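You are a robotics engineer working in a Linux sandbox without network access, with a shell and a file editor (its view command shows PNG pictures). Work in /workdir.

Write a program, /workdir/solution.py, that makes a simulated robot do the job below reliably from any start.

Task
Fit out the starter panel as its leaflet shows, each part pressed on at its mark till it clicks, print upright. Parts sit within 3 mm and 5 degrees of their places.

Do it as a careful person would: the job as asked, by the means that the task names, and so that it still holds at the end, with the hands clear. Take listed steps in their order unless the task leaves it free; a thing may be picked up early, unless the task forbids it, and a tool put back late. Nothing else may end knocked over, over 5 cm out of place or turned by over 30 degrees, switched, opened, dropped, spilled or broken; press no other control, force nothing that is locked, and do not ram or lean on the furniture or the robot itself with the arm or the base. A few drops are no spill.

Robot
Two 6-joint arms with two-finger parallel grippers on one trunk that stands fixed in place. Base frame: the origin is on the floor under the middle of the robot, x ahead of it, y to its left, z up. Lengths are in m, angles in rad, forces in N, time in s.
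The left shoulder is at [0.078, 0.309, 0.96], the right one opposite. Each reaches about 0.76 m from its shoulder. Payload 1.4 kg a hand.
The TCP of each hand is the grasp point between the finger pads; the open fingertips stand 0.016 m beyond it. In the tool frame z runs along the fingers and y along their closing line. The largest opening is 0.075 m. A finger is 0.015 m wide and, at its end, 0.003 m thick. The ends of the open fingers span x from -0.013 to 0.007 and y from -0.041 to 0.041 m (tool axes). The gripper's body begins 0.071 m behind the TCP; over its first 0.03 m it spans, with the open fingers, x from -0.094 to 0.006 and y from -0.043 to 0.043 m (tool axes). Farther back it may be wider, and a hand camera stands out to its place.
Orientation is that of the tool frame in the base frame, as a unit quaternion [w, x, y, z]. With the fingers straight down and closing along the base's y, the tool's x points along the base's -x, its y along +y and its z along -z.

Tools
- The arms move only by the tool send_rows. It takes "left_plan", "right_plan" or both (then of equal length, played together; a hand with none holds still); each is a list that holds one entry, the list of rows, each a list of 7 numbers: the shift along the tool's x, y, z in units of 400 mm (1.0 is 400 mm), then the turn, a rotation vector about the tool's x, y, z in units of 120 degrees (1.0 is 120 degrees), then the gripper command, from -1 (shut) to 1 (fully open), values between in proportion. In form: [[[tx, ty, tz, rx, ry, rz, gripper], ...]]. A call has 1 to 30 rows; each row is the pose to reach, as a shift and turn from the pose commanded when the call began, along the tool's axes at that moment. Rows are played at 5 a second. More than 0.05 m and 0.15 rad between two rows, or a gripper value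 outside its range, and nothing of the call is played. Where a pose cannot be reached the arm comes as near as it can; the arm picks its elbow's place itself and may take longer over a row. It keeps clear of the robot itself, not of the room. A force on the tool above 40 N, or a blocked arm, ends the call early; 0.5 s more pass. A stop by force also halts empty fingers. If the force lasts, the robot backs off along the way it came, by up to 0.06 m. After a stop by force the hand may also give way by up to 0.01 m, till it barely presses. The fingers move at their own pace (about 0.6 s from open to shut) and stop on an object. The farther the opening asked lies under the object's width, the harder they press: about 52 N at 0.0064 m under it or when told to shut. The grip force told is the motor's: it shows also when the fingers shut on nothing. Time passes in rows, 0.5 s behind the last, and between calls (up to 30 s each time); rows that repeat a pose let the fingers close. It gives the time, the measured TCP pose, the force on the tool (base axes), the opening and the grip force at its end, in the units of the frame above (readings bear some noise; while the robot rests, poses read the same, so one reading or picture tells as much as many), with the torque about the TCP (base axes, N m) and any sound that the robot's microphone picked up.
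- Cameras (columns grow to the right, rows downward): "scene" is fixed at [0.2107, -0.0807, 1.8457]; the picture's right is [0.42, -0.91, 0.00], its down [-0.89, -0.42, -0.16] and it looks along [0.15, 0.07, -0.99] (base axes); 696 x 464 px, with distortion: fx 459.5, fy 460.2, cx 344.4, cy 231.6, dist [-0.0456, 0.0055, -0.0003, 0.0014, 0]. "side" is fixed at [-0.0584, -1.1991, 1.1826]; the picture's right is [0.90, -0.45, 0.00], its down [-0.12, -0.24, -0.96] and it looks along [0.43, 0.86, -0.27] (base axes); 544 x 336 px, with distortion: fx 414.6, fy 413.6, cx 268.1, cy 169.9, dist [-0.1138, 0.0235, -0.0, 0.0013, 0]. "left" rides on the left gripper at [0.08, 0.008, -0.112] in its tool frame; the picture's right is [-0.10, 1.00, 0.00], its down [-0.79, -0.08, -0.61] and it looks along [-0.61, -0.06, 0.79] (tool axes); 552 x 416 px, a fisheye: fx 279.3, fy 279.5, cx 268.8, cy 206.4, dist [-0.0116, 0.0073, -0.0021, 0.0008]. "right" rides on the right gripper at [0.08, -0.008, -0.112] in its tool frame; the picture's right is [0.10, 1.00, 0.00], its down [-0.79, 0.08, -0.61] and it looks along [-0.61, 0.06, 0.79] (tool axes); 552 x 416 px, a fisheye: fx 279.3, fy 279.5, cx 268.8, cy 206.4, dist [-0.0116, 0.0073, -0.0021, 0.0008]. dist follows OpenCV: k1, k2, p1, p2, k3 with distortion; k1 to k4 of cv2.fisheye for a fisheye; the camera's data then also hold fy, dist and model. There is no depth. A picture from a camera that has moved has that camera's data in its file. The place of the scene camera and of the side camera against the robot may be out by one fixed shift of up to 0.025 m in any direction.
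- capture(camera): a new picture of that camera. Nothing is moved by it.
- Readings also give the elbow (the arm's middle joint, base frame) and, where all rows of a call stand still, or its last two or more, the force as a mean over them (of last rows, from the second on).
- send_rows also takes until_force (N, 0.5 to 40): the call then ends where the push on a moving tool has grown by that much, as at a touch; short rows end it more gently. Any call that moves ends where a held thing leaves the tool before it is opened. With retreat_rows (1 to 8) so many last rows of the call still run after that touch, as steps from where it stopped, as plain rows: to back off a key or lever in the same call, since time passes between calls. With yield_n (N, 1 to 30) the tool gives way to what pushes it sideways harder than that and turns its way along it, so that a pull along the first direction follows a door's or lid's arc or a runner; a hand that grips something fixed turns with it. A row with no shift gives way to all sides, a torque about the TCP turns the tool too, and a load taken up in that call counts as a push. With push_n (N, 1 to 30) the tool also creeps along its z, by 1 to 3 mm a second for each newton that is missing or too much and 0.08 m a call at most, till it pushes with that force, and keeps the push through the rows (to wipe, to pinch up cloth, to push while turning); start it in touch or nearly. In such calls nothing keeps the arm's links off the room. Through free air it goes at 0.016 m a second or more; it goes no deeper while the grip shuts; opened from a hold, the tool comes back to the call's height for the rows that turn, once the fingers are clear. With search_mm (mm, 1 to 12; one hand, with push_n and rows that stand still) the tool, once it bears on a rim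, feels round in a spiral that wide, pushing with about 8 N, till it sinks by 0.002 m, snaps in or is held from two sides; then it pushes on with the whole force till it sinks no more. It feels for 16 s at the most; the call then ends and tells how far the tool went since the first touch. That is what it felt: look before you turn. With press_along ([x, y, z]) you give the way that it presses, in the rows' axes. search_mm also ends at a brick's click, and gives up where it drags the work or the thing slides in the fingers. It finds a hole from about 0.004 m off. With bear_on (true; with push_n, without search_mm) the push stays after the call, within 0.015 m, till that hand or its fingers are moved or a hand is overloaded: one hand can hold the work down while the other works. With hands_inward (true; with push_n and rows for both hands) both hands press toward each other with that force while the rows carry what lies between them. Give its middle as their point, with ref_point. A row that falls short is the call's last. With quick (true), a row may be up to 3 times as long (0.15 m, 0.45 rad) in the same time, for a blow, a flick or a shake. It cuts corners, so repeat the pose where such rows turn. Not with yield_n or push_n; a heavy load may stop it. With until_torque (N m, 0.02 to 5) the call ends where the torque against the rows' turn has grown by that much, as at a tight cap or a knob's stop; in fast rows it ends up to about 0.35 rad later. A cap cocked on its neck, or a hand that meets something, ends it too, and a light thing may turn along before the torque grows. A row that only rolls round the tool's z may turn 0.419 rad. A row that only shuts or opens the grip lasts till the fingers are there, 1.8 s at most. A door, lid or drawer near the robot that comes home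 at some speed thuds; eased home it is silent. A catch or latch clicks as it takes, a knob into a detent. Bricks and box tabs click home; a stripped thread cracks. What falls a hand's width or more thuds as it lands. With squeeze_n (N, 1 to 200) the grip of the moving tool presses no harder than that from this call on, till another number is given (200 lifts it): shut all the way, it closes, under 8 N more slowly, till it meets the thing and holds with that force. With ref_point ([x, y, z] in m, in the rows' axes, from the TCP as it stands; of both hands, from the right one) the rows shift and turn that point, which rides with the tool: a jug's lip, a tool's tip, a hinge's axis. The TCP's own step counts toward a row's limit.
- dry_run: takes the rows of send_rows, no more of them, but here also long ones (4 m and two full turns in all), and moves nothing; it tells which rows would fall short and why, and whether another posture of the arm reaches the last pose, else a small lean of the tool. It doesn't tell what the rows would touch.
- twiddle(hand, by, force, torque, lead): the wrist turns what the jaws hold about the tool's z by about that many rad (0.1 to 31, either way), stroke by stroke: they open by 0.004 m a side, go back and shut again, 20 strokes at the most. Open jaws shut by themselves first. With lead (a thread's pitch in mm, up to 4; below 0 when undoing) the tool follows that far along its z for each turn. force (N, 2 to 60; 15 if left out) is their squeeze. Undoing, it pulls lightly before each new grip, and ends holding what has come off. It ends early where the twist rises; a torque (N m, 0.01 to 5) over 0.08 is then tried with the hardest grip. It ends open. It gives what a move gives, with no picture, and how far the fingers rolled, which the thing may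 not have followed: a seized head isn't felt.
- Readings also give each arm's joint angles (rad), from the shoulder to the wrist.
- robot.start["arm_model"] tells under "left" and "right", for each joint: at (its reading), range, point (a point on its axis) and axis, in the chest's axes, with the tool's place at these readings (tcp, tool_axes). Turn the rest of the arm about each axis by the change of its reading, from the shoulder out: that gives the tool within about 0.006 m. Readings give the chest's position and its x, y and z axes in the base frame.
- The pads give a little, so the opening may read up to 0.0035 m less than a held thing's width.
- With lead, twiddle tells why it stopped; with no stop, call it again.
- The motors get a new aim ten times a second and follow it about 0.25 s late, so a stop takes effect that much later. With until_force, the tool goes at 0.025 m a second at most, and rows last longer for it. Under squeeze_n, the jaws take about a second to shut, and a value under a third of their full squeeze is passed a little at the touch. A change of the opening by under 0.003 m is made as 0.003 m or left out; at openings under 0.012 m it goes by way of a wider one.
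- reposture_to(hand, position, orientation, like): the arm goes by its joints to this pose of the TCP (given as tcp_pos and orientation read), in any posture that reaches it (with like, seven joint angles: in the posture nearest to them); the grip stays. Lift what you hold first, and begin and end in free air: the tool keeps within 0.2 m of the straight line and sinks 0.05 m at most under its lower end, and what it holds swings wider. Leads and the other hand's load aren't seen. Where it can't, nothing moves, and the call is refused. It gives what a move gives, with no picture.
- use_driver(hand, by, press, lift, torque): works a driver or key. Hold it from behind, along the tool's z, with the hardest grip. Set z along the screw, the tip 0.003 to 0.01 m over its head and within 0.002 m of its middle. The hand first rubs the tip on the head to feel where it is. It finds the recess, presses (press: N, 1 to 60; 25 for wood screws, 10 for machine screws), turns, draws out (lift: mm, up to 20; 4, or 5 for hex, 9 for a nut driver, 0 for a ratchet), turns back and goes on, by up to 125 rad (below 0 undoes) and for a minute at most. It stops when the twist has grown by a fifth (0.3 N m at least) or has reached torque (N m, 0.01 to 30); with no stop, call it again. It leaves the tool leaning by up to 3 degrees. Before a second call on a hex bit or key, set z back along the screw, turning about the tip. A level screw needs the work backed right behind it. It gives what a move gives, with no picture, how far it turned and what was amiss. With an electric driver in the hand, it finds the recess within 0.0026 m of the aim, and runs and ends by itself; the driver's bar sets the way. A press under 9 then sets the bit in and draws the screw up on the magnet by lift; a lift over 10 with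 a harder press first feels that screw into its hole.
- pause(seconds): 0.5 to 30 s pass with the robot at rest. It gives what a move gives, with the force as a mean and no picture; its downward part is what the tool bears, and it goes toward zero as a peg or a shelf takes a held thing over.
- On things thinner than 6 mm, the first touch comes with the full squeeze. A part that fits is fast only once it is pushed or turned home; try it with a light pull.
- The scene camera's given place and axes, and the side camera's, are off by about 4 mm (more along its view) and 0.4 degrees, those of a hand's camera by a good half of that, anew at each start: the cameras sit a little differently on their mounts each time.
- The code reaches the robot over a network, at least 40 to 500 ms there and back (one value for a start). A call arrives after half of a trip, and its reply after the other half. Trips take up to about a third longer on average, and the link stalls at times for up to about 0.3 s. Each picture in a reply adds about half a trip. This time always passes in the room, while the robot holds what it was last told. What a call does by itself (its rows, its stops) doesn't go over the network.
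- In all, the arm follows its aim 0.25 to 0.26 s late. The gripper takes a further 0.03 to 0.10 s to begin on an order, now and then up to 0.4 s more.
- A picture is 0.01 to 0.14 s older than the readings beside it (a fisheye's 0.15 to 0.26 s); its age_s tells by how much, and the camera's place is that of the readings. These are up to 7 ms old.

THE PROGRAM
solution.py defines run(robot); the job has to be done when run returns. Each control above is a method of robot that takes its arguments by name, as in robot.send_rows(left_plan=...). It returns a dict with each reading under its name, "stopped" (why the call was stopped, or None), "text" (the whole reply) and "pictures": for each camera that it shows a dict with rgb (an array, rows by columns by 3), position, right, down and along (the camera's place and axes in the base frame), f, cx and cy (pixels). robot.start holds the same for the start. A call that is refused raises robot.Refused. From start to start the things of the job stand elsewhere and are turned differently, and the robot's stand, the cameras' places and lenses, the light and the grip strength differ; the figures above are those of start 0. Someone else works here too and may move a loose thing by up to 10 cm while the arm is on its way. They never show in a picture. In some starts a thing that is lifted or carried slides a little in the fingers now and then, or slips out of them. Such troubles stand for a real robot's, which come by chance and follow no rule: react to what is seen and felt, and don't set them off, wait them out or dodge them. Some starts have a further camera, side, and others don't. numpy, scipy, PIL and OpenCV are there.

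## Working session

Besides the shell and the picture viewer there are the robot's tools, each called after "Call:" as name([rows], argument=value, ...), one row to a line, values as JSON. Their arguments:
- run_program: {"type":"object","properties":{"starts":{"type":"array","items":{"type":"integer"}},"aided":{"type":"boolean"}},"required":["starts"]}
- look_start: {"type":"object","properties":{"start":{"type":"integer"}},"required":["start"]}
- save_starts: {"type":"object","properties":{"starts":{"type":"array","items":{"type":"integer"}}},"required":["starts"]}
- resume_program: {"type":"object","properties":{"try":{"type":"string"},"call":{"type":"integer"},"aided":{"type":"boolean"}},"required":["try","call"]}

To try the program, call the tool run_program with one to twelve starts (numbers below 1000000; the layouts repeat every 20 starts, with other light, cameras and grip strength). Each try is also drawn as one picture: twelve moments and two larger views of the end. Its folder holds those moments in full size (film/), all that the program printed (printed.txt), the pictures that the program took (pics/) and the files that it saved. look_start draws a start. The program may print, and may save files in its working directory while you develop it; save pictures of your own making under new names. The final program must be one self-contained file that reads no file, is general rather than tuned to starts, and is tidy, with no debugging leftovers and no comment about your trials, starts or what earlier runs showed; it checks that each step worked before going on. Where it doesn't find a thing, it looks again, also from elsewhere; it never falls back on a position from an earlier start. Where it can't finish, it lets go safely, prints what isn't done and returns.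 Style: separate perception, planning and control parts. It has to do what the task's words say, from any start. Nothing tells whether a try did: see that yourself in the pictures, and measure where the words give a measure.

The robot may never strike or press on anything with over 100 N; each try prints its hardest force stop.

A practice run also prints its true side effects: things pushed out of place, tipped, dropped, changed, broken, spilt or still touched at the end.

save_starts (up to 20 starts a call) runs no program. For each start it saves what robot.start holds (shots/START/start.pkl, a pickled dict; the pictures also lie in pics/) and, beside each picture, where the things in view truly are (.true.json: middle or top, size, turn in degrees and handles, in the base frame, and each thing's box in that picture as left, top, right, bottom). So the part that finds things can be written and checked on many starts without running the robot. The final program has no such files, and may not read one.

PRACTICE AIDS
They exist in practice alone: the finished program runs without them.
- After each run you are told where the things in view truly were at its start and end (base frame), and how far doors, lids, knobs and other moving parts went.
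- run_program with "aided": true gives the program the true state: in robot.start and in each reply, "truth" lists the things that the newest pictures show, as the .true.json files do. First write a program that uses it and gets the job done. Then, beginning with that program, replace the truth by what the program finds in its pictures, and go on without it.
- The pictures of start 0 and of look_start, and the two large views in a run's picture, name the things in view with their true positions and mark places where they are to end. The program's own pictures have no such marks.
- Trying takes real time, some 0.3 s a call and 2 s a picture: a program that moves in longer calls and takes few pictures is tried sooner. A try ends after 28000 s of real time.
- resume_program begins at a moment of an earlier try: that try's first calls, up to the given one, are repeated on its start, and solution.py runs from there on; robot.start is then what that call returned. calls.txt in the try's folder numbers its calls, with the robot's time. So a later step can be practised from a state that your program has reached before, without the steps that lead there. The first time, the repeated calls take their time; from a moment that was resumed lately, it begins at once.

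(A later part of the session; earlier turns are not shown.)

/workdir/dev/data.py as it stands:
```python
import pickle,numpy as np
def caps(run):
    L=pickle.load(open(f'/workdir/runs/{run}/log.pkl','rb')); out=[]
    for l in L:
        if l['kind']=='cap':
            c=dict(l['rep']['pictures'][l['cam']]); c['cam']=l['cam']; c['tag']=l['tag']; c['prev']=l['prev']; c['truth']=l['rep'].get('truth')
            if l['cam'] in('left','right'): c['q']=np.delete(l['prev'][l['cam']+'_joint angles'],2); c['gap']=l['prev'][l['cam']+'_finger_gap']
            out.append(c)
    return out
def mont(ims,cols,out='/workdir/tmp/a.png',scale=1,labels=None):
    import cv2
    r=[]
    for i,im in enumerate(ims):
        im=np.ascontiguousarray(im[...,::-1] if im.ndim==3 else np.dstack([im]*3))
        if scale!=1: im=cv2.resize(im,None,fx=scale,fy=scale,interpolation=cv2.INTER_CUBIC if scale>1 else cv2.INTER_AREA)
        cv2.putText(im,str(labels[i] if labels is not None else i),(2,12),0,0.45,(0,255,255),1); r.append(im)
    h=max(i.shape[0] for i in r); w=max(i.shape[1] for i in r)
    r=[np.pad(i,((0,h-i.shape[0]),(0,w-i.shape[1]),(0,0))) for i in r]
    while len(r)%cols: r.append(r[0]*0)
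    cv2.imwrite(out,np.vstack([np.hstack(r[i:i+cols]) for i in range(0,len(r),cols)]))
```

```bash
cd /workdir && cat src/h_planning.py src/i_regrasp.py src/k_arm.py
```

```text
# =============================================================================
# Planning: room for the hand, ways through the air, viewpoints and grasps
# =============================================================================

PAD = np.array([0.5, 0, 10]) * MM
PAD_POINTS = np.array([(x, 0, z) for z in (15, 12, 9, 6, 3, 0) for x in np.linspace(max(z - 19, -10), 5, 4)]) * MM
HAND_MARGINS = HAND_RADII + 0.04 * np.maximum(np.linalg.norm(HAND_CENTRES - PAD, axis=1) - 0.01, 0)


def carry(T, points):
    """Points of a frame as the world sees them, for a batch of that frame's poses."""
    return points @ np.swapaxes(T[..., :3, :3], -1, -2) + T[..., None, :3, 3]


def hand_centres(tools, gaps):
    return carry(tools, HAND_CENTRES + np.multiply.outer(gaps, HAND_SIDES[:, None] * Y / 2))


def room(centres, radii, bodies, enough=0.03):
    """For each set of spheres, the least distance to the bodies, counted up to `enough`."""
    least = np.full(centres.shape[:-1], enough)
    points, radii, flat = centres.reshape(-1, 3), np.broadcast_to(radii, least.shape).ravel(), least.reshape(-1)
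    bottoms = points[:, 2] - radii - enough
    for body in bodies:
        corners = body.corners
        low, high = corners.min(0), corners.max(0)
        near = np.flatnonzero(bottoms < high[2])
        for k in (0, 1):
            near = near[np.abs(points[near, k] - (low[k] + high[k]) / 2) - radii[near] < enough + (high[k] - low[k]) / 2]
        if len(near):
            flat[near] = np.minimum(flat[near], body.distance(points[near]) - radii[near])
    return least.min(-1)


class Space:
    """What one arm has to keep clear of."""

    def __init__(self, calibration, obstacles):
        self.calibration, self.obstacles = calibration, obstacles

    def spheres(self, q, gaps):
        """The arm's spheres in the world, their radii, and their room from the robot's own body."""
        kinematics = self.calibration.kinematics
        links, radii = kinematics.link_spheres(q)
        radii = np.r_[HAND_MARGINS, radii]
        nominal = kinematics.forward(q)
        centres = np.concatenate([hand_centres(nominal, gaps), links], 1)
        own = room(centres, radii, [Body(SHOULDER_BEAM, pose())], 0.05) - 8 * MM
        return carry(self.calibration.tool(q) @ np.linalg.inv(nominal), centres), radii, own

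    def clearance(self, q, gap, load=None):
        """Room round the arm, and round a load (a body in the tool frame), for a batch of readings."""
        centres, radii, own = self.spheres(q, gap)
        if load is not None:
            points = apply(load.T, load.shape.edge_points[::3])
            centres = np.concatenate([centres, carry(self.calibration.tool(q), points)], 1)
            radii = np.r_[radii, np.zeros(len(points))]
        return np.minimum(own, room(centres, radii, self.obstacles + [BOARD, TABLE], 0.04))

    def raised(self, q, height):
        """Readings that have the hand higher and drawn in a little, turned as little as may be."""
        weights = np.array([1, 1, 1, 0.1, 0.1, 0.1])[:, None]
        for _ in range(3):
            jacobian = self.calibration.kinematics.jacobian(q, PAD) * weights
            stiff = 1e-3 + 3e-4 / np.maximum(np.minimum(q - JOINT_LOW, JOINT_HIGH - q), 0.01) ** 2
            step = np.linalg.solve(jacobian.T @ jacobian + np.diag(stiff), jacobian[2] * height / 3)
            q = np.clip(q + step, JOINT_LOW + 0.05, JOINT_HIGH - 0.05)
        return q

    def route(self, start, goal, gap, load=None):
        """Waypoints of a short way with room to spare, or None."""
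        def tips(q):
            return carry(self.calibration.kinematics.forward(q), np.array([PAD, (0.08, 0, -0.11), (-0.09, 0, -0.06)]))

        def shortfall(points):
            q = np.vstack([np.linspace(a, b, int(np.abs(b - a).max() / 0.04) + 2) for a, b in zip(points, points[1:])])
            away = np.linalg.norm(tips(q)[:, None] - tips(ends), axis=-1).max(-1)
            wanted = np.minimum((at_ends - 2 * MM + 0.15 * away).min(1), 0.028)
            clearance = self.clearance(q, gap, load)
            return (wanted - clearance).max(), clearance.min()

        ends = np.array([start, goal])
        at_ends = self.clearance(ends, gap, load)
        ups, downs = ([self.raised(q, height) for height in (0.03, 0.07, 0.12, 0.2)] for q in ends)
        ways = [[]] + [[q] for q in ups + downs] + [[a, b] for a in ups for b in downs]
        random = np.random.default_rng(0)
        detours = []
        for _ in range(60):
            a, b = ups[random.integers(3)], downs[random.integers(3)]
            middle = self.raised(a + random.random(6) * (b - a) + random.normal(0, 0.3, 6), 0.05)
            detours += [[a, middle, b], [middle]]
        best = (np.inf, None)
        for group in (ways, detours):
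            for way in sorted(group, key=lambda way: np.abs(np.diff([start, *way, goal], axis=0)).max(1).sum()):
                lack, least = shortfall([start, *way, goal])
                if lack <= 0:
                    return [*way, goal]
                if lack < best[0] and least > min(at_ends.min(), 0.012) - 4 * MM:
                    best = (lack, [*way, goal])
        return best[1]

    def viewpoints(self, point, distance, gap=FULL_GAP):
        """Readings from which the camera sees a point clear of the fingers, and the lines of sight."""
        sight = unit(np.array([-0.22, 0, 1]))
        T = np.tile(np.eye(4), (len(VIEW_TURNS), 1, 1))
        T[:, :3, :3] = VIEW_TURNS
        T[:, :3, 3] = point - VIEW_TURNS @ (distance * sight + self.calibration.mount[:3, 3])
        q = self.calibration.joints(T)
        keep = np.flatnonzero(joint_slack(q) > 0.08)
        if len(keep):
            keep = keep[self.clearance(q[keep], gap) > 0.025]
        return q[keep], VIEW_TURNS[keep] @ sight


VIEW_TURNS = np.array([about(Z, heading) @ about(X, 180 - lean) @ about(Z, roll)
                       for lean in (0, 15, 30, 45) for heading in range(0, 360, 30 if lean else 360)
                       for roll in range(0, 360, 30)])


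class Grasps:
    """All the ways to pinch one kind of part: tool poses in its frame, widths, and how poor each hold is."""

    def __init__(self, shape):
        self.shape = shape
        self.lo, self.hi = shape.lo[:shape.solids], shape.hi[:shape.solids]
        volumes = (self.hi - self.lo).prod(1)
        self.balance = volumes @ (self.lo + self.hi) / 2 / volumes.sum()
        found = []
        for axis in range(3):
            first = np.roll(np.eye(3), axis - 1, 0)
            turns = np.array([about(np.eye(3)[axis], angle) @ first @ about(Z, flip)
                              for angle in np.arange(0, 360, 7.5 if axis == 1 else 15) for flip in (0, 180)])
            tried = []
            for index in np.flatnonzero(volumes > 0.22 * volumes.max()):
                unserved = turns
                for inset in (9.5 * MM, 4.5 * MM):
                    served = np.zeros(len(unserved), bool)
                    for place in self._pad_places(index, axis, inset):
                        if len(unserved) and all(np.abs(place - other).max() > 3 * MM for other in tried):
                            tried.append(place)
                            T, width, cost = self._pinch(axis, place, unserved)
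                            keep = np.isfinite(cost)
                            served |= keep
                            found.append((T[keep], width[keep], cost[keep]))
                    unserved = unserved[~served]
        self.T, self.width, self.cost = (np.concatenate(column) for column in zip(*found))

    def _pad_places(self, index, axis, inset):
        """Spots on a box's faces across an axis: in their middle, and as near to each side as a fingertip gets
        when the part lies on that side."""
        low, high = self.lo[index], self.hi[index]
        return map(np.array, itertools.product(*(
            [0] if k == axis else [(low[k] + high[k]) / 2, low[k] + inset, high[k] - inset] for k in range(3))))

    def _pinch(self, axis, place, turns):
        plane = [k for k in range(3) if k != axis]
        T = np.array([pose(R, place - R @ PAD) for R in turns])
        pads = carry(T, PAD_POINTS)[:, :, None, plane]
        covered = ((pads > self.lo[:, plane]) & (pads < self.hi[:, plane])).all(3)
        upper = np.where(covered, self.hi[:, axis], -1).max(2)
        lower = np.where(covered, self.lo[:, axis], 1).min(2)
        top, bottom = upper.max(1, keepdims=True), lower.min(1, keepdims=True)
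        contact = ((upper > top - MM) & (lower < bottom + MM)).mean(1)
        T[:, axis, 3] = (top + bottom)[:, 0] / 2
        width = (top - bottom)[:, 0]
        clear = room(hand_centres(T, width + 16 * MM), HAND_MARGINS, [Body(self.shape, pose())], 8 * MM)
        cost = 1.5 * (1 - contact) + 15 * np.linalg.norm((place - self.balance)[plane]) + np.exp(-clear / (2 * MM))
        return T, width, np.where((contact > 0.3) & (clear > 0.9 * MM) & (width > 5 * MM) & (width < 60 * MM), cost, np.inf)


@functools.lru_cache(maxsize=None)
def grasps_of(kind):
    return Grasps(kind.shape)


# =============================================================================
# Planning: which hand takes a part how, and where it sets it down to take it anew
# =============================================================================

HOVER = 0.05
JAW_ROOM = 14 * MM
HARDEST_PRESS = 32.0
Move = collections.namedtuple("Move", "hand grasp width destination final cost")


def way_out(tools):
    """Upwards, as nearly as the open fingers can leave a part that way."""
    closing = tools[..., :3, 1]
    return unit(Z - closing * closing[..., 2:])


def pressing_aims(calibration, q, point, force):
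    """The aims with which soft joints at q put a force on a point of the tool frame."""
    torques = (force @ calibration.base[:3, :3]) @ calibration.kinematics.jacobian(q, point)[..., :3, :]
    return q + torques / JOINT_STIFFNESS


class Planner:
    """Finds the easiest chain of picks and set-downs that brings one part to a goal."""

    MOVE_COST = 2.0

    def __init__(self, calibrations, obstacles, part):
        self.spaces = {hand: Space(calibrations[hand], obstacles) for hand in HANDS}
        self.obstacles, self.part, self.grasps = obstacles, part, grasps_of(part.kind)

    def strain(self, hand, tools, widths, pressing=False, grace=0.0):
        """How awkward each tool pose is for an arm; infinite where it can't be had."""
        space = self.spaces[hand]
        calibration = space.calibration
        strain = np.full(len(tools), np.inf)
        index = np.flatnonzero((tools[:, 2, 2] < -0.2) & (np.abs(tools[:, 2, 1]) < 0.7))
        above = tools[index]
        above[:, :3, 3] += HOVER * way_out(above)
        q, q_above = calibration.joints(tools[index]), calibration.joints(above)
        slack = np.minimum(joint_slack(q), joint_slack(q_above) + 0.03)
        if pressing:
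            slack = np.minimum(slack, joint_slack(pressing_aims(calibration, q, PAD, -HARDEST_PRESS * Z)) + 0.08)
        keep = slack > 0.09 - 10 * grace
        if keep.any():
            index, q, q_above, slack = index[keep], q[keep], q_above[keep], slack[keep]
            centres, radii, own = space.spheres(q, widths[index] + JAW_ROOM)
            low = own < 0.04
            if low.any():
                own[low] = np.minimum(own[low], space.spheres(q_above[low], widths[index][low] + JAW_ROOM)[2])
            ground = room(centres, radii, [BOARD, TABLE], 0.012)
            things = np.minimum(own - 0.01, room(centres, radii, self.obstacles, 0.018))
            cost = (np.exp(-ground / (3 * MM)) + 2.5 * np.exp(-things / (4 * MM)) + 2 * np.exp(-slack / 0.15)
                    + (5 if pressing else 1.5) * (1 + tools[index, 2, 2]))
            strain[index] = np.where(np.minimum(ground, things - 0.5 * MM) > -grace, cost, np.inf)
        return strain

    def _table(self, hand, poses, columns, pressing=False):
        """Strain of the chosen grasps (a mask) on the part at each pose."""
        table = np.full((len(poses), len(columns)), np.inf, np.float32)
        index = np.flatnonzero(columns)
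        batch = 2500 // (len(index) + 1) + 1
        for first in range(0, len(poses) if len(index) else 0, batch):
            tools = poses[first:first + batch, None] @ self.grasps.T[index]
            strain = self.strain(hand, tools.reshape(-1, 4, 4), np.tile(self.grasps.width[index], len(tools)), pressing)
            table[first:first + batch, index] = strain.reshape(len(tools), -1)
        if pressing:
            table += 80 * np.hypot(*carry(self.grasps.T, PAD[None])[:, 0, :2].T)
        return table

    def resting_poses(self, attitudes, count=12):
        """Poses on free spots of the board, and how cramped each is."""
        shape = self.part.shape
        spots = np.array([(x, y, BOARD_Z) for x in np.arange(-0.33, 0.331, 0.015) for y in np.arange(-0.165, 0.1, 0.015)])
        free = room(spots[:, None] + 0.01 * Z, 0, self.obstacles, 0.1)
        merit = np.minimum(free, 0.08) - 0.1 * np.hypot(np.abs(spots[:, 0]) - 0.22, spots[:, 1] + 0.03)
        poses = []
        for number in range(count):
            spot = spots[merit.argmax()]
            merit[np.linalg.norm(spots - spot, axis=1) < 0.07] = -1
            for attitude, yaw in itertools.product(attitudes, range(10 * (number % 3), 360, 30)):
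                T = pose(about(Z, yaw) @ attitude, spot) @ shift(-shape.middle)
                poses.append(shift((BOARD_Z - apply(T, shape.corners)[:, 2].min()) * Z) @ T)
        poses = np.array(poses)
        points = carry(poses, shape.edge_points[::3])
        gaps = room(points, 0, self.obstacles)
        keep = (gaps > 8 * MM) & (BOARD.distance(points * (1.01, 1.02, 0) + BOARD_Z * Z).max(1) < 0.1 * MM)
        return poses[keep], 3 * np.exp(-gaps[keep] / (8 * MM))

    def plan(self, goals, pressing=True, held=None):
        """The next Move towards one of the goal poses, or None.  `held` is a Move that is under way."""
        count = len(self.grasps.T)
        holds = self.grasps.cost + self.MOVE_COST
        ends = {hand: self._table(hand, goals, np.ones(count, bool), pressing) for hand in HANDS}
        starts = {hand: self._table(hand, self.part.T[None], np.full(count, not held))[0] + holds for hand in HANDS}

        def first_move(poses, tables, to_go, final):
            if held:
                costs = to_go + self.strain(held.hand, poses @ held.grasp, np.full(len(poses), held.width),
                                            final and pressing, 4 * MM)
                return held._replace(destination=poses[costs.argmin()], final=final, cost=costs.min() + self.MOVE_COST)
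            moves = []
            for hand in HANDS:
                costs = starts[hand] + tables[hand] + to_go[:, None]
                row, column = np.unravel_index(costs.argmin(), costs.shape)
                moves.append(Move(hand, self.grasps.T[column], self.grasps.width[column], poses[row], final, costs.min()))
            return min(moves, key=lambda move: move.cost)

        best = first_move(goals, ends, np.zeros(len(goals)), True)
        floor = min(ends[hand].min() for hand in HANDS) + (self.MOVE_COST if held else min(map(np.min, starts.values())))
        lying = [about(axis, angle) for axis in (X, Y) for angle in (90, -90)] + [about(X, 180)]
        now = max(lying, key=lambda attitude: attitude[2] @ self.part.T[2, :3])
        for stops, attitudes in ((1, [np.eye(3)]), (2, [np.eye(3), now]), (3, [np.eye(3)] + lying[:4])):
            if np.isinf(floor) or best.cost < floor + stops * (self.MOVE_COST + 2.5):
                break
            poses, cramped = self.resting_poses(attitudes)
            if not len(poses):
                continue
            tables = {hand: self._table(hand, poses, np.isfinite(starts[hand]) | np.isfinite(ends[hand]).any(0) | (stops > 1))
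                      for hand in HANDS}
            onward = {hand: ends[hand].min(0) for hand in HANDS}
            for _ in range(stops):
                to_go = cramped + np.min([(tables[hand] + (holds + onward[hand])).min(1) for hand in HANDS], 0)
                onward = {hand: np.minimum(onward[hand], (tables[hand] + to_go[:, None]).min(0)) for hand in HANDS}
            best = min(best, first_move(poses, tables, to_go, False), key=lambda move: move.cost)
        return best if np.isfinite(best.cost) else None


# =============================================================================
# Control: one arm, steered by its joints
# =============================================================================

class Setback(Exception):
    """A step went wrong in a way that a fresh look and another attempt may mend."""


class Arm:
    """Sends rows that make the joints follow given angles, and makes up for their friction."""

    STIFFNESS = np.array([80.0, 80, 80, 10, 10, 10])

    def __init__(self, robot, hand):
        self.robot, self.hand = robot, hand
        self.kinematics = Kinematics(hand)
        self.calibration = None
        self.lag = np.outer(SIDES, (0.008, 0.024, 0.014, 0.013, 0.012, 0.011))
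        self.q, self.drift = np.zeros(6), np.zeros(6)
        self.read(robot.start)
        self.aim, self.opening = self.q.copy(), min(self.gap, FULL_GAP)
        self.aim_known = False

    def read(self, reply):
        q = np.delete(reply[self.hand + "_joint angles"], 2)
        w, *xyz = reply[self.hand + "_orientation"]
        told = pose(Rotation.from_quat([*xyz, w]).as_matrix(), reply[self.hand + "_tcp_pos"])
        self.drift = np.clip(self.drift + (q - self.q) / 0.005, -1, 1)
        self.reply, self.q, self.told = reply, q, told
        self.gap = reply[self.hand + "_finger_gap"]

    @property
    def tool(self):
        return self.calibration.tool(self.q, self.drift)

    @property
    def force(self):
        return self.calibration.base[:3, :3] @ self.reply[self.hand + "_wrist_force"]

    def resume(self):
        """Command the pose that the arm has, so that rows count from a known pose again."""
        T = self.kinematics.forward(self.q)
        x, y, z, w = Rotation.from_matrix(T[:3, :3]).as_quat().tolist()
        aim = self.q
        self.read(self.robot.reposture_to(hand=self.hand, position=T[:3, 3].tolist(), orientation=[w, x, y, z],
                                          like=np.insert(self.q, 2, 0).tolist()))
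        self.aim, self.aim_known = aim, True

    def send(self, aims, pace=1.0, **options):
        """Lead the joints' aims through these angles, at that share of the top speed."""
        steps, last = [], self.aim
        for aim in aims:
            poses = self.kinematics.forward(np.linspace(last, aim, 9))
            moves = np.linalg.inv(poses[:-1]) @ poses[1:]
            size = max(np.linalg.norm(moves[:, :3, 3], axis=1).max() / 0.046,
                       np.linalg.norm(rotvec(moves[:, :3, :3]), axis=1).max() / 0.135)
            steps += list(np.linspace(last, aim, int(8 * size / pace) + 2)[1:])
            last = aim
        for first in range(0, len(steps), 20):
            chunk = steps[first:first + 20]
            moves = inverse(self.kinematics.forward(self.aim)) @ self.kinematics.forward(chunk)
            rows = np.c_[moves[:, :3, 3] / 0.4, rotvec(moves[:, :3, :3]) / np.radians(120),
                         np.full(len(chunk), np.clip(2 * self.opening / FULL_GAP - 1, -1, 1))]
            reply = self.robot.send_rows(**{self.hand + "_plan": [rows.tolist()]}, **options)
            self.read(reply)
            self.aim = chunk[-1]
            if reply["stopped"] or any("out of reach" in key for key in reply):
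                self.aim, self.aim_known = self.q, False
                return False
        return True

    def lead(self, direction):
        """How far ahead of a joint its aim has to be for it to move that way (0: to rest easy)."""
        return self.lag.mean(0) + direction * np.ptp(self.lag, axis=0) / 2

    def follow(self, waypoints, pace=1.0, rest=1):
        """Move through free air along these readings."""
        aims, last = [], self.q
        for q in waypoints:
            travel = q - last
            lead = self.lead(np.clip(travel / 0.004, -1, 1))
            aims += [last + lead + travel * min(0.03 / (np.abs(travel).max() + 1e-9), 0.3), q + lead]
            last = q
        if not self.send(aims + aims[-1:] * rest, pace):
            raise Setback("the " + self.hand + " arm was stopped: " + str(self.reply["stopped"]))
        for joint in np.flatnonzero(np.abs(travel) > 0.015):
            side = int(travel[joint] > 0)
            self.lag[side, joint] += 0.2 * np.clip(last[joint] - self.q[joint], -0.01, 0.01)

    def grip(self, opening, rows=3):
        self.opening = opening
        self.send([self.aim] * rows)
```

```bash
cd /workdir && cat dev/x0.py dev/x1.py dev/x4.py; cat tmp/p1.py tmp/sv.py
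```

```text
# ---- dev
import pickle,time,sys
np.set_printoptions(suppress=True,linewidth=200,precision=1)
LOG=[]; OUT=open('out.txt','w')
def say(*a): print(*a,file=OUT,flush=True)
class Rec:
    def __init__(s,r): s.r=r; s.start=r.start; s.Refused=r.Refused; s.tag=''; s.last=r.start; s.truth=r.start.get('truth')
    def __getattr__(s,n):
        def f(**k):
            rep=getattr(s.r,n)(**k)
            if n=='capture': LOG.append(dict(kind='cap',tag=s.tag,cam=k['camera'],rep=rep,prev=s.last))
            else:
                s.last=rep; LOG.append(dict(kind=n,tag=s.tag,rep=rep))
                odd={x:rep[x] for x in rep if x not in s.start and x not in('truth',) and 'mean' not in x and 'allow' not in x}
                if odd or rep.get('stopped'): say('   !!',len(LOG),n,odd,rep.get('stopped'))
            if rep.get('truth'): s.truth=rep['truth']
            return rep
        return f
def save(): pickle.dump(LOG,open('log.pkl','wb'))
NAMES={'wide breaker':WIDE_BREAKER,'narrow breaker':NARROW_BREAKER,'blue timer':TIMER,'relay socket':SOCKET,'end stop':END_STOP,'rail contactor':CONTACTOR,'overload relay':OVERLOAD,'grey terminal':GREY_TERMINAL,'blue terminal':BLUE_TERMINAL,'green terminal':GREEN_TERMINAL,'orange relay':RELAY,'black contact block':CONTACT_BLOCK}
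class Lab:
    def __init__(s,robot):
        s.r=robot; s.arms={h:Arm(robot,h) for h in HANDS}; s.held=None; s.seated=[]
        v=View(robot.start['pictures']['scene'],camera_pose(robot.start['pictures']['scene']))
        W=pose(about(Z,-90),(.45,0,.74)); v.T=inverse(W)@v.T
        for a in((.25,np.arange(-.1,.11,.05),range(-30,31,5),.012),(.03,np.arange(-.04,.041,.01),range(-3,4,1))):
            P=search_panel(v,*a)[1]; v.T=inverse(P)@v.T; W=W@P
        s.W=W; s.T0=robot.start['truth']
        for h,a in s.arms.items():
            a.calibration=Calibration(a.kinematics,inverse(W),inverse(a.told)@camera_pose(robot.start['pictures'][h])); q=a.q; a.resume()
        s.settruth(pose(about(Z,-90),(W[0,3]+.005,W[1,3],.733)))
        for a in s.arms.values(): a.follow([PARKED])
    def settruth(s,W):
        s.parts=[]; s.Wt=W
        for t in s.T0:
            k=NAMES[t['name']]
            if t['tilt']<8: b=Body(k.shape,inverse(W)@pose(about(Z,t['yaw']),t['centre'])@shift(-k.shape.middle)); b.up=True
            else:
                d=max(t['size'])*1100; b=Body(Shape([box('unknown',d,d,np.array(t['foot_top_z'])*1000)],spacing=.02),inverse(W)@shift([*t['centre'][:2],0])); b.up=False
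            b.kind=k; b.name=t['name']; s.parts.append(b)
    def space(s,a,skip=None): return Space(a.calibration,[PANEL,LEAFLET]+[p for p in s.parts if p is not skip and p is not s.held])
    def go(s,a,q,rest=2):
        for o in s.arms.values():
            if o is not a and abs(o.q-PARKED).max()>.1: o.follow(s.space(o).route(o.q,PARKED,o.gap))
        way=s.space(a).route(a.q,q,a.gap,Body(s.held.shape,s.grip) if s.held else None)
        if way is None: raise Setback('no way')
        a.follow(way,rest=rest)
    def look(s,a,wide=False):
        c=a.calibration; T0=a.tool@c.mount; v=View(s.r.capture(camera=a.hand)['pictures'][a.hand],T0); v.block_hand(a.tool,a.gap)
        others=[TABLE]+[p for p in s.parts if p is not s.held]+([Body(s.held.shape,a.tool@s.grip)] if s.held else [])
        if wide:
            sc,P=search_panel(v,.06,np.arange(-.04,.041,.01),range(-6,7,2)); v.T=inverse(P)@v.T
            f=Fit([v],[PANEL,BOARD],others,pose(),[.003,.003,.006,.04,.04,.02]); v.T=inverse(f.G)@v.T
            f=Fit([v],[PANEL,BOARD],others,pose(),[.001,.001,.003,.02,.02,.01]); v.T=inverse(f.G)@v.T
        f=Fit([v],[PANEL,BOARD],others,v.T,[.002]*3+[.005]*3 if wide else 4*c.doubt(a.q)); v.T=inverse(f.G)@v.T
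        v.err=to_twist(c.mount@inverse(T0)@v.T@inverse(c.mount))*1000; v.match=f.match
        if f.match>.3: c.learn(a.q,a.drift,v.T,f.information)
        v.tool=v.T@inverse(c.mount); LOG[-1]['T']=v.T; LOG[-1]['tool']=v.tool
        if f.match<.5: say(' look',len(LOG),a.hand,'match %.2f'%f.match,'pred err',v.err,'post',to_twist(inverse(a.tool)@v.tool)*1000)
        return v
    def calibrate(s,a):
        s.r.tag='cal'; side=1 if a.hand=='right' else -1; done=[]; views=[]
        for i,(x,y,d) in enumerate([(0,0,.36),(.03,0,.32),(.05,-.03,.29),(.05,-.03,.26),(.05,-.03,.26),(.1,0,.28),(.2,.08,.3),(.2,-.1,.3),(.36,-.1,.3),(.36,.1,.3)]):
            q,l=s.space(a).viewpoints(np.array([side*x,y,0]),d)
            sc=-l[:,2]*4+(np.min([np.linalg.norm((q-o)*[1,1,1,1,1,.6],axis=1) for o in done],0) if 0<i<6 else -abs(q[:,5])*.3)
            q=q[sc.argmax()]; done.append(q); s.go(a,q); views.append(s.look(a,i<4))
        a.calibration.fingertips=find_fingertips(views,a.calibration.mount); a.calibration.solve(); say(a.calibration.values.reshape(5,6)*1000,a.lag*1000,'panel',to_twist(inverse(a.calibration.base))*1000)

    def settle(s,a,q,point=PAD,tol=.0012,n=5):
        J=a.kinematics.jacobian(q,point)*np.array([1,1,1,.07,.07,.07])[:,None]; H=[]
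        for i in range(n+1):
            e=q-a.q; H.append(np.linalg.norm(J@e)*1000)
            if H[-1]<tol*1000 or i==n: break
            best=None
            for m in itertools.product((0,1),repeat=6):
                m=np.array(m,bool)
                if not m.any(): continue
                d=np.zeros(6); d[m]=np.linalg.lstsq(J[:,m],J@e)[0]
                c=((J@(e-d))**2).sum()+((J[:,m]*.003)**2).sum()
                if best is None or c<best[0]: best=(c,d)
            d=best[1]; q0=a.q; a.send([a.q+d+a.lead(np.sign(d))]*2); LOG[-1].update(step=d,q0=q0,q1=a.q,aim=a.aim,h=a.hand)
        say('   settle',np.array(H))
    def inhand(s,a,v,sg=1):
        b=Body(s.held.shape,v.tool@s.grip); f=Fit([v],[b],[PANEL,BOARD,TABLE]+[p for p in s.parts if p is not s.held],v.tool@shift(PAD),np.array([.002,.0007,.002,.015,.04,.015])*sg)
        s.grip=inverse(v.tool)@f.G@b.T; say('   inhand %.2f'%f.match,f.twist*1000,'sd',np.sqrt(np.diag(f.covariance))*1000,'panel %.2f'%v.match,v.err); LOG[-1].update(grip=s.grip,name=s.held.kind.name); return f.G@b.T
    def costs(s,a,G,T,part):
        sp=s.space(a,part); q=a.calibration.joints(T@G.T); sl=np.minimum(joint_slack(q),joint_slack(a.calibration.joints(shift(.06*Z)@T@G.T))); i=np.flatnonzero(sl>.12); c=np.full(len(q),np.inf)
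        if not len(i): return c
        ce,ra,own=sp.spheres(q[i],G.width[i]+.012); g=room(ce,ra,[BOARD,TABLE]); o=np.minimum(own-.01,room(ce,ra,sp.obstacles))
        c[i]=np.where((g>.0005)&(o>.001),np.exp(-g/.003)+2*np.exp(-o/.004)+2*np.exp(-sl[i]/.15)+2*(1+(T@G.T[i])[:,2,2]),np.inf); return c
    def pick(s,a,part,goal):
        c=a.calibration; G=Grasps(part.shape); s.r.tag='pick'
        q,l=s.space(a).viewpoints(part.middle,.22); s.go(a,q[(-l[:,2]*4-abs(q[:,5])*.3).argmax()]); v=s.look(a)
        f=Fit([v],[part],[BOARD,TABLE],shift(part.middle),[.007,.007,.002,.03,.03,.06]); part.T=f.G@part.T; say('PICK',part.name,'%.2f'%f.match,f.twist*1000)
        goals=[goal]+([goal@pose(about(Z,180))] if part.kind.symmetric else [])
        C=np.array([s.costs(a,G,g,part) for g in goals])+s.costs(a,G,part.T,part)+G.cost+(abs(G.T[:,1,1])<.5)*3
        k,i=np.unravel_index(C.argmin(),C.shape); say('   cost',C.min(),'pad',apply(G.T[i],PAD)*1000,'z',(goals[k]@G.T[i])[:3,2],'x',(goals[k]@G.T[i])[:3,0])
        if not np.isfinite(C.min()): return None
        a.opening=G.width[i]+.016; s.go(a,c.joints(shift(.05*Z)@part.T@G.T[i])); v=s.look(a)
        f=Fit([v],[part],[BOARD,TABLE],shift(part.middle),[.002,.002,.002,.02,.02,.02]); part.T=f.G@part.T; say('   again %.2f'%f.match,f.twist*1000)
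        q=c.joints(a.tool@inverse(v.tool)@part.T@G.T[i]); a.follow([q],.4); s.settle(a,q,tol=.002,n=2)
        a.grip(0,6); say('   gap',a.gap,G.width[i],a.reply[a.hand+'_grasp_force']); s.held=part; s.grip=inverse(G.T[i])
        a.follow([c.joints(shift(.06*Z)@part.T@G.T[i])],.4,2); s.inhand(a,s.look(a)); return goals[k]
    def off(s,a,goal,T=None): return to_twist(inverse(shift(goal[:3,3]))@(s.fix@a.tool@s.grip if T is None else T)@inverse(pose(goal[:3,:3])))*1000
    def see(s,a,goal,sg=.3):
        v=s.look(a); T=s.inhand(a,v,sg); s.fix=v.tool@inverse(a.tool); say('   seen',len(LOG)-1,s.off(a,goal))
    def qfor(s,a,goal,d): return a.calibration.joints(inverse(s.fix)@shift(np.array(d)*MM)@goal@inverse(s.grip))
    def push(s,a,goal,q,F):
        F=np.array(F,float) if np.ndim(F) else -F*Z
        tau=a.kinematics.jacobian(q,s.grip[:3,3])[:3].T@(a.calibration.base[:3,:3].T@F); ok=a.send([q+tau/a.STIFFNESS]*2,.3)
        say('   push',F,'off',s.off(a,goal),'F',a.force,a.gap); return 'click' in a.reply['text'] or not ok
    def release(s,a,goal):
        a.grip(min(a.gap+.014,.075),4); s.held.T=goal; s.held=None; a.follow([a.calibration.joints(shift(.06*Z)@a.tool)],.4,2); a.opening=.075
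        if not a.aim_known: a.resume()
UNSURVEYED = Body(Shape([box("unknown", 1100, 560, (-13, 85))], spacing=1), pose())
class Lab:
    def __init__(s,robot):
        s.r=robot; s.arms={h:Arm(robot,h) for h in HANDS}
        mounts={h:inverse(a.told)@camera_pose(robot.start['pictures'][h]) for h,a in s.arms.items()}
        for a in s.arms.values(): a.resume(); a.follow([PARKED])
        p=robot.capture(camera='scene')['pictures']['scene']; v=View(p,camera_pose(p))
        W=pose(about(Z,-90),(.45,0,.74)); v.T=inverse(W)@v.T
        for a in((.25,np.arange(-.1,.11,.05),range(-30,31,5),.012),(.03,np.arange(-.04,.041,.01),range(-3,4,1))):
            sc,P=search_panel(v,*a); v.T=inverse(P)@v.T; W=W@P
        say('scene',sc,to_twist(W)*1000)
        for h,a in s.arms.items(): a.calibration=Calibration(a.kinematics,inverse(W),mounts[h])
    def space(s,a): return Space(a.calibration,[UNSURVEYED,LEAFLET,Body(LEAFLET.shape,shift(-.13*X)@LEAFLET.T)])
    def go(s,a,q,rest=2):
        for o in s.arms.values():
            if o is not a and abs(o.q-PARKED).max()>.1: o.follow(s.space(o).route(o.q,PARKED,o.gap))
        a.follow(s.space(a).route(a.q,q,a.gap),rest=rest)
    def look(s,a,cal):
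        c=a.calibration; T0=a.tool@c.mount; v=View(s.r.capture(camera=a.hand)['pictures'][a.hand],T0); v.block_hand(a.tool,a.gap)
        others=[TABLE]; f=Fit([v],[PANEL,BOARD],others,v.T,4*c.doubt(a.q)); m0=f.match
        if cal and (f.match<.6 or len(c.sightings)<3):
            sc,P=search_panel(v,.08,np.arange(-.05,.051,.01),range(-6,7,2)); v.T=inverse(P)@v.T
            f=Fit([v],[PANEL,BOARD],others,pose(),[.003,.003,.006,.04,.04,.02]); v.T=inverse(f.G)@v.T
            f=Fit([v],[PANEL,BOARD],others,pose(),[.002,.002,.004,.03,.03,.015]); v.T=inverse(f.G)@v.T
            f=Fit([v],[PANEL,BOARD],others,pose(),[.001,.001,.003,.02,.02,.01]); v.T=inverse(f.G)@v.T
            f=Fit([v],[PANEL,BOARD],others,v.T,[.002]*3+[.005]*3)
        v.T=inverse(f.G)@v.T
        LOG[-1].update(T=v.T,T0=T0,q=a.q,drift=a.drift,info=f.information,match=f.match,tool=v.T@inverse(c.mount))
        if f.match>.5: c.learn(a.q,a.drift,v.T,f.information)
        say(' look',len(LOG)-1,a.hand,'match %.2f %.2f sup %.0f'%(m0,f.match,f.support),'pred err',to_twist(c.mount@inverse(T0)@v.T@inverse(c.mount))*1000)
        return v
    def calibrate(s,a):
        s.r.tag='cal'; side=1 if a.hand=='right' else -1; done=[]; views=[]
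        for i,(x,y,d) in enumerate([(0,0,.36),(.03,0,.33),(.05,-.03,.31),(.05,-.03,.3),(.05,-.03,.3),(.1,0,.3)]):
            q,l=s.space(a).viewpoints(np.array([side*x,y,0]),d)
            sc=-l[:,2]*4+(np.min([np.linalg.norm((q-o)*[1,1,1,1,1,.6],axis=1) for o in done],0) if 0<i<6 else -abs(q[:,5])*.3)
            q=q[sc.argmax()]; done.append(q); s.go(a,q); views.append(s.look(a,True))
        s.r.tag='survey'
        for x,y in [(.18,.16),(.19,.02),(.19,-.13),(.29,-.07),(.29,.08),(.38,.14),(.39,0),(.38,-.14)]:
            q,l=s.space(a).viewpoints(np.array([side*x,y,0]),.29)
            s.go(a,q[(-l[:,2]*6-abs(q-a.q).max(1)*.3-abs(a.calibration.tool(q)[:,0,0])*.5).argmax()]); views.append(s.look(a,False))
        a.calibration.fingertips=find_fingertips(views,a.calibration.mount); a.calibration.solve(); say(a.calibration.values.reshape(5,6)*1000,a.lag*1000,'panel',to_twist(inverse(a.calibration.base))*1000, a.calibration.fingertips is None)
        LOG.append(dict(kind='calib',hand=a.hand,**{k:v for k,v in vars(a.calibration).items() if k!='kinematics'}))
def run(robot):
    r=Rec(robot); LOG.append(dict(kind='start',rep=robot.start))
    try:
        L=Lab(r)
        for a in L.arms.values(): L.calibrate(a)
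    except Exception:
        import traceback; say(traceback.format_exc())
    finally: save()
from sv import *
def lean(T): return np.degrees(np.arctan2(-T[2,0],-T[2,2]))
for n in sys.argv[1:]:
    C,lT,P=pickle.load(open(f'tmp/w_{n}.pkl','rb')); P=[Part(KIND[k],T) for k,T in P]; lf=Body(LEAFLET,lT); t0=time.time(); out=[]
    for kind,seat in STEPS:
        goals=np.array([seat,seat@HALF_TURN][:1+kind.symmetric]); t=time.time()
        def plan(p): return Planner(C,[PANEL,lf]+[o for o in P if o is not p],p).plan(goals)
        part,m=min([(p,plan(p)) for p in P if p.kind is kind and not p.seated],key=lambda x:x[1].cost if x[1] else 1e9); o=kind.name[:2]+kind.name[-1]+('^' if part.T[2,2]>.8 else '_')
        for i in range(5):
            if not m: o+=' FAIL'; break
            o+=' %s%.0f(%d>%d)'%(m.hand[0].upper(),m.cost,lean(part.T@m.grasp),lean(m.destination@m.grasp)); part.T=m.destination
            if m.final: break
            m=plan(part)
        part.T=seat; part.seated=True; out.append(o)
    print(n,'%.0fs'%(time.time()-t0),' | '.join(out),flush=True)
import os; os.environ['OPENBLAS_NUM_THREADS']='1'
import sys,pickle,time; sys.path[:0]=['/workdir/dev','/workdir/tmp']
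from lib import *
from data import mont
np.set_printoptions(suppress=True,linewidth=200,precision=2)
NAMES={'wide breaker':WIDE_BREAKER,'narrow breaker':NARROW_BREAKER,'blue timer':TIMER,'relay socket':SOCKET,'end stop':END_STOP,'rail contactor':CONTACTOR,'overload relay':OVERLOAD,'grey terminal':GREY_TERMINAL,'blue terminal':BLUE_TERMINAL,'green terminal':GREEN_TERMINAL,'orange relay':RELAY,'black contact block':CONTACT_BLOCK}
def load(run):
    L=pickle.load(open(f'/workdir/runs/{run}/log.pkl','rb')); V=[]
    for l in L:
        if l['kind']=='cap' and 'T' in l:
            v=View(l['rep']['pictures'][l['cam']],l['T'] if l['match']>.42 else l['T0']); v.block_hand(l['tool'] if l['match']>.42 else l['T0']@inverse(l['T'])@l['tool'],l['prev'][l['cam']+'_finger_gap']); v.l=l
            if l['match']>.42 or l['tag']!='cal': V.append(v)
    tr=L[0]['rep']['truth']; c=[t for t in tr if t['name']=='rail contactor'][0]['centre']
    W=pose(about(Z,-90),(c[0]+.055,c[1]-.185,.733))
    return V,[(NAMES[t['name']],apply(inverse(W),t['centre']),t) for t in tr],L
def overlay(v,bodies,others=(),crop=None,scale=2):
    o=Outline(v,bodies,others); uv=v.project(o.points)
    if crop is None:
        c=v.project(bodies[0].middle).astype(int); crop=(c[0]-70,c[1]-70,140,140)
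    x,y,w,h=crop
    im=cv2.warpAffine(v.rgb.clip(0,255).astype('u1'),np.array([[scale,0,-x*scale],[0,scale,-y*scale]],float),(int(w*scale),int(h*scale)),flags=cv2.INTER_CUBIC)
    for u in (uv-(x,y))*scale: cv2.circle(im,tuple((u*8).round().astype(int)),6,(255,0,255),-1,cv2.LINE_AA,3)
    return im
KIND={k.name:k for k,_ in STEPS}
def gt(run):
    B=[]
    for n,T,m in pickle.load(open('/workdir/tmp/gt.pkl','rb'))[run]:
        b=Body(KIND[n].shape,T); b.kind=KIND[n]; B.append(b)
    return B
RUNS=sorted(r for r in os.listdir('/workdir/runs') if r.startswith('009'))
def loadba(run):
    V,tr,L=load(run); d=pickle.load(open(f'/workdir/tmp/ba_{run}.pkl','rb')); B=[]
    for v,T,C in zip(V,d['V'],d['C']): v.T=T; v.C=C
    for n,T in d['B']:
        b=Body(KIND[n].shape,T); b.kind=KIND[n]; B.append(b)
    return V,B,L
def strip(V,p0,du,dv,n,m,w=lambda v,P:vantage(v,P)):
    P=np.array(p0)*MM+np.arange(n)[None,:,None]*np.array(du)*MM+np.arange(m)[:,None,None]*np.array(dv)*MM; S=0;W=1e-9
    for v in V:
        px=v.project(P).astype('f4'); k=(w(v,P)*lookup(v.usable,px))[...,None]; S=S+k*cv2.remap(v.rgb,px,None,cv2.INTER_CUBIC); W=W+k
    return S/W
def replay(run,show=False):
    V,B,L=loadba(run); o=[]
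    for cl in [l for l in L if l['kind']=='calib']:
        h=cl['hand']; c=Calibration(Kinematics(h),shift(.02*Z)@cl['first_base'],cl['first_mount'])
        for v in [v for v in V if v.l['cam']==h]:
            Tb=v.T; q,d=v.l['q'],v.l['drift']; v.T=c.tool(q,d)@c.mount
            f=Fit([v],[PANEL,BOARD],[TABLE],v.T,2*c.doubt(q))
            if f.match>.45: v.T=inverse(f.G)@v.T; c.learn(q,d,v.T,f.information)
            o.append('%.0f(%.0f)'%(np.linalg.norm(apply(v.T,[0,-.1,.27])-apply(Tb,[0,-.1,.27]))*1000,f.match*100)); v.cast=colour_cast(v,[PANEL,BOARD,TABLE])
    if show: print(*o)
    return V,B,L
```

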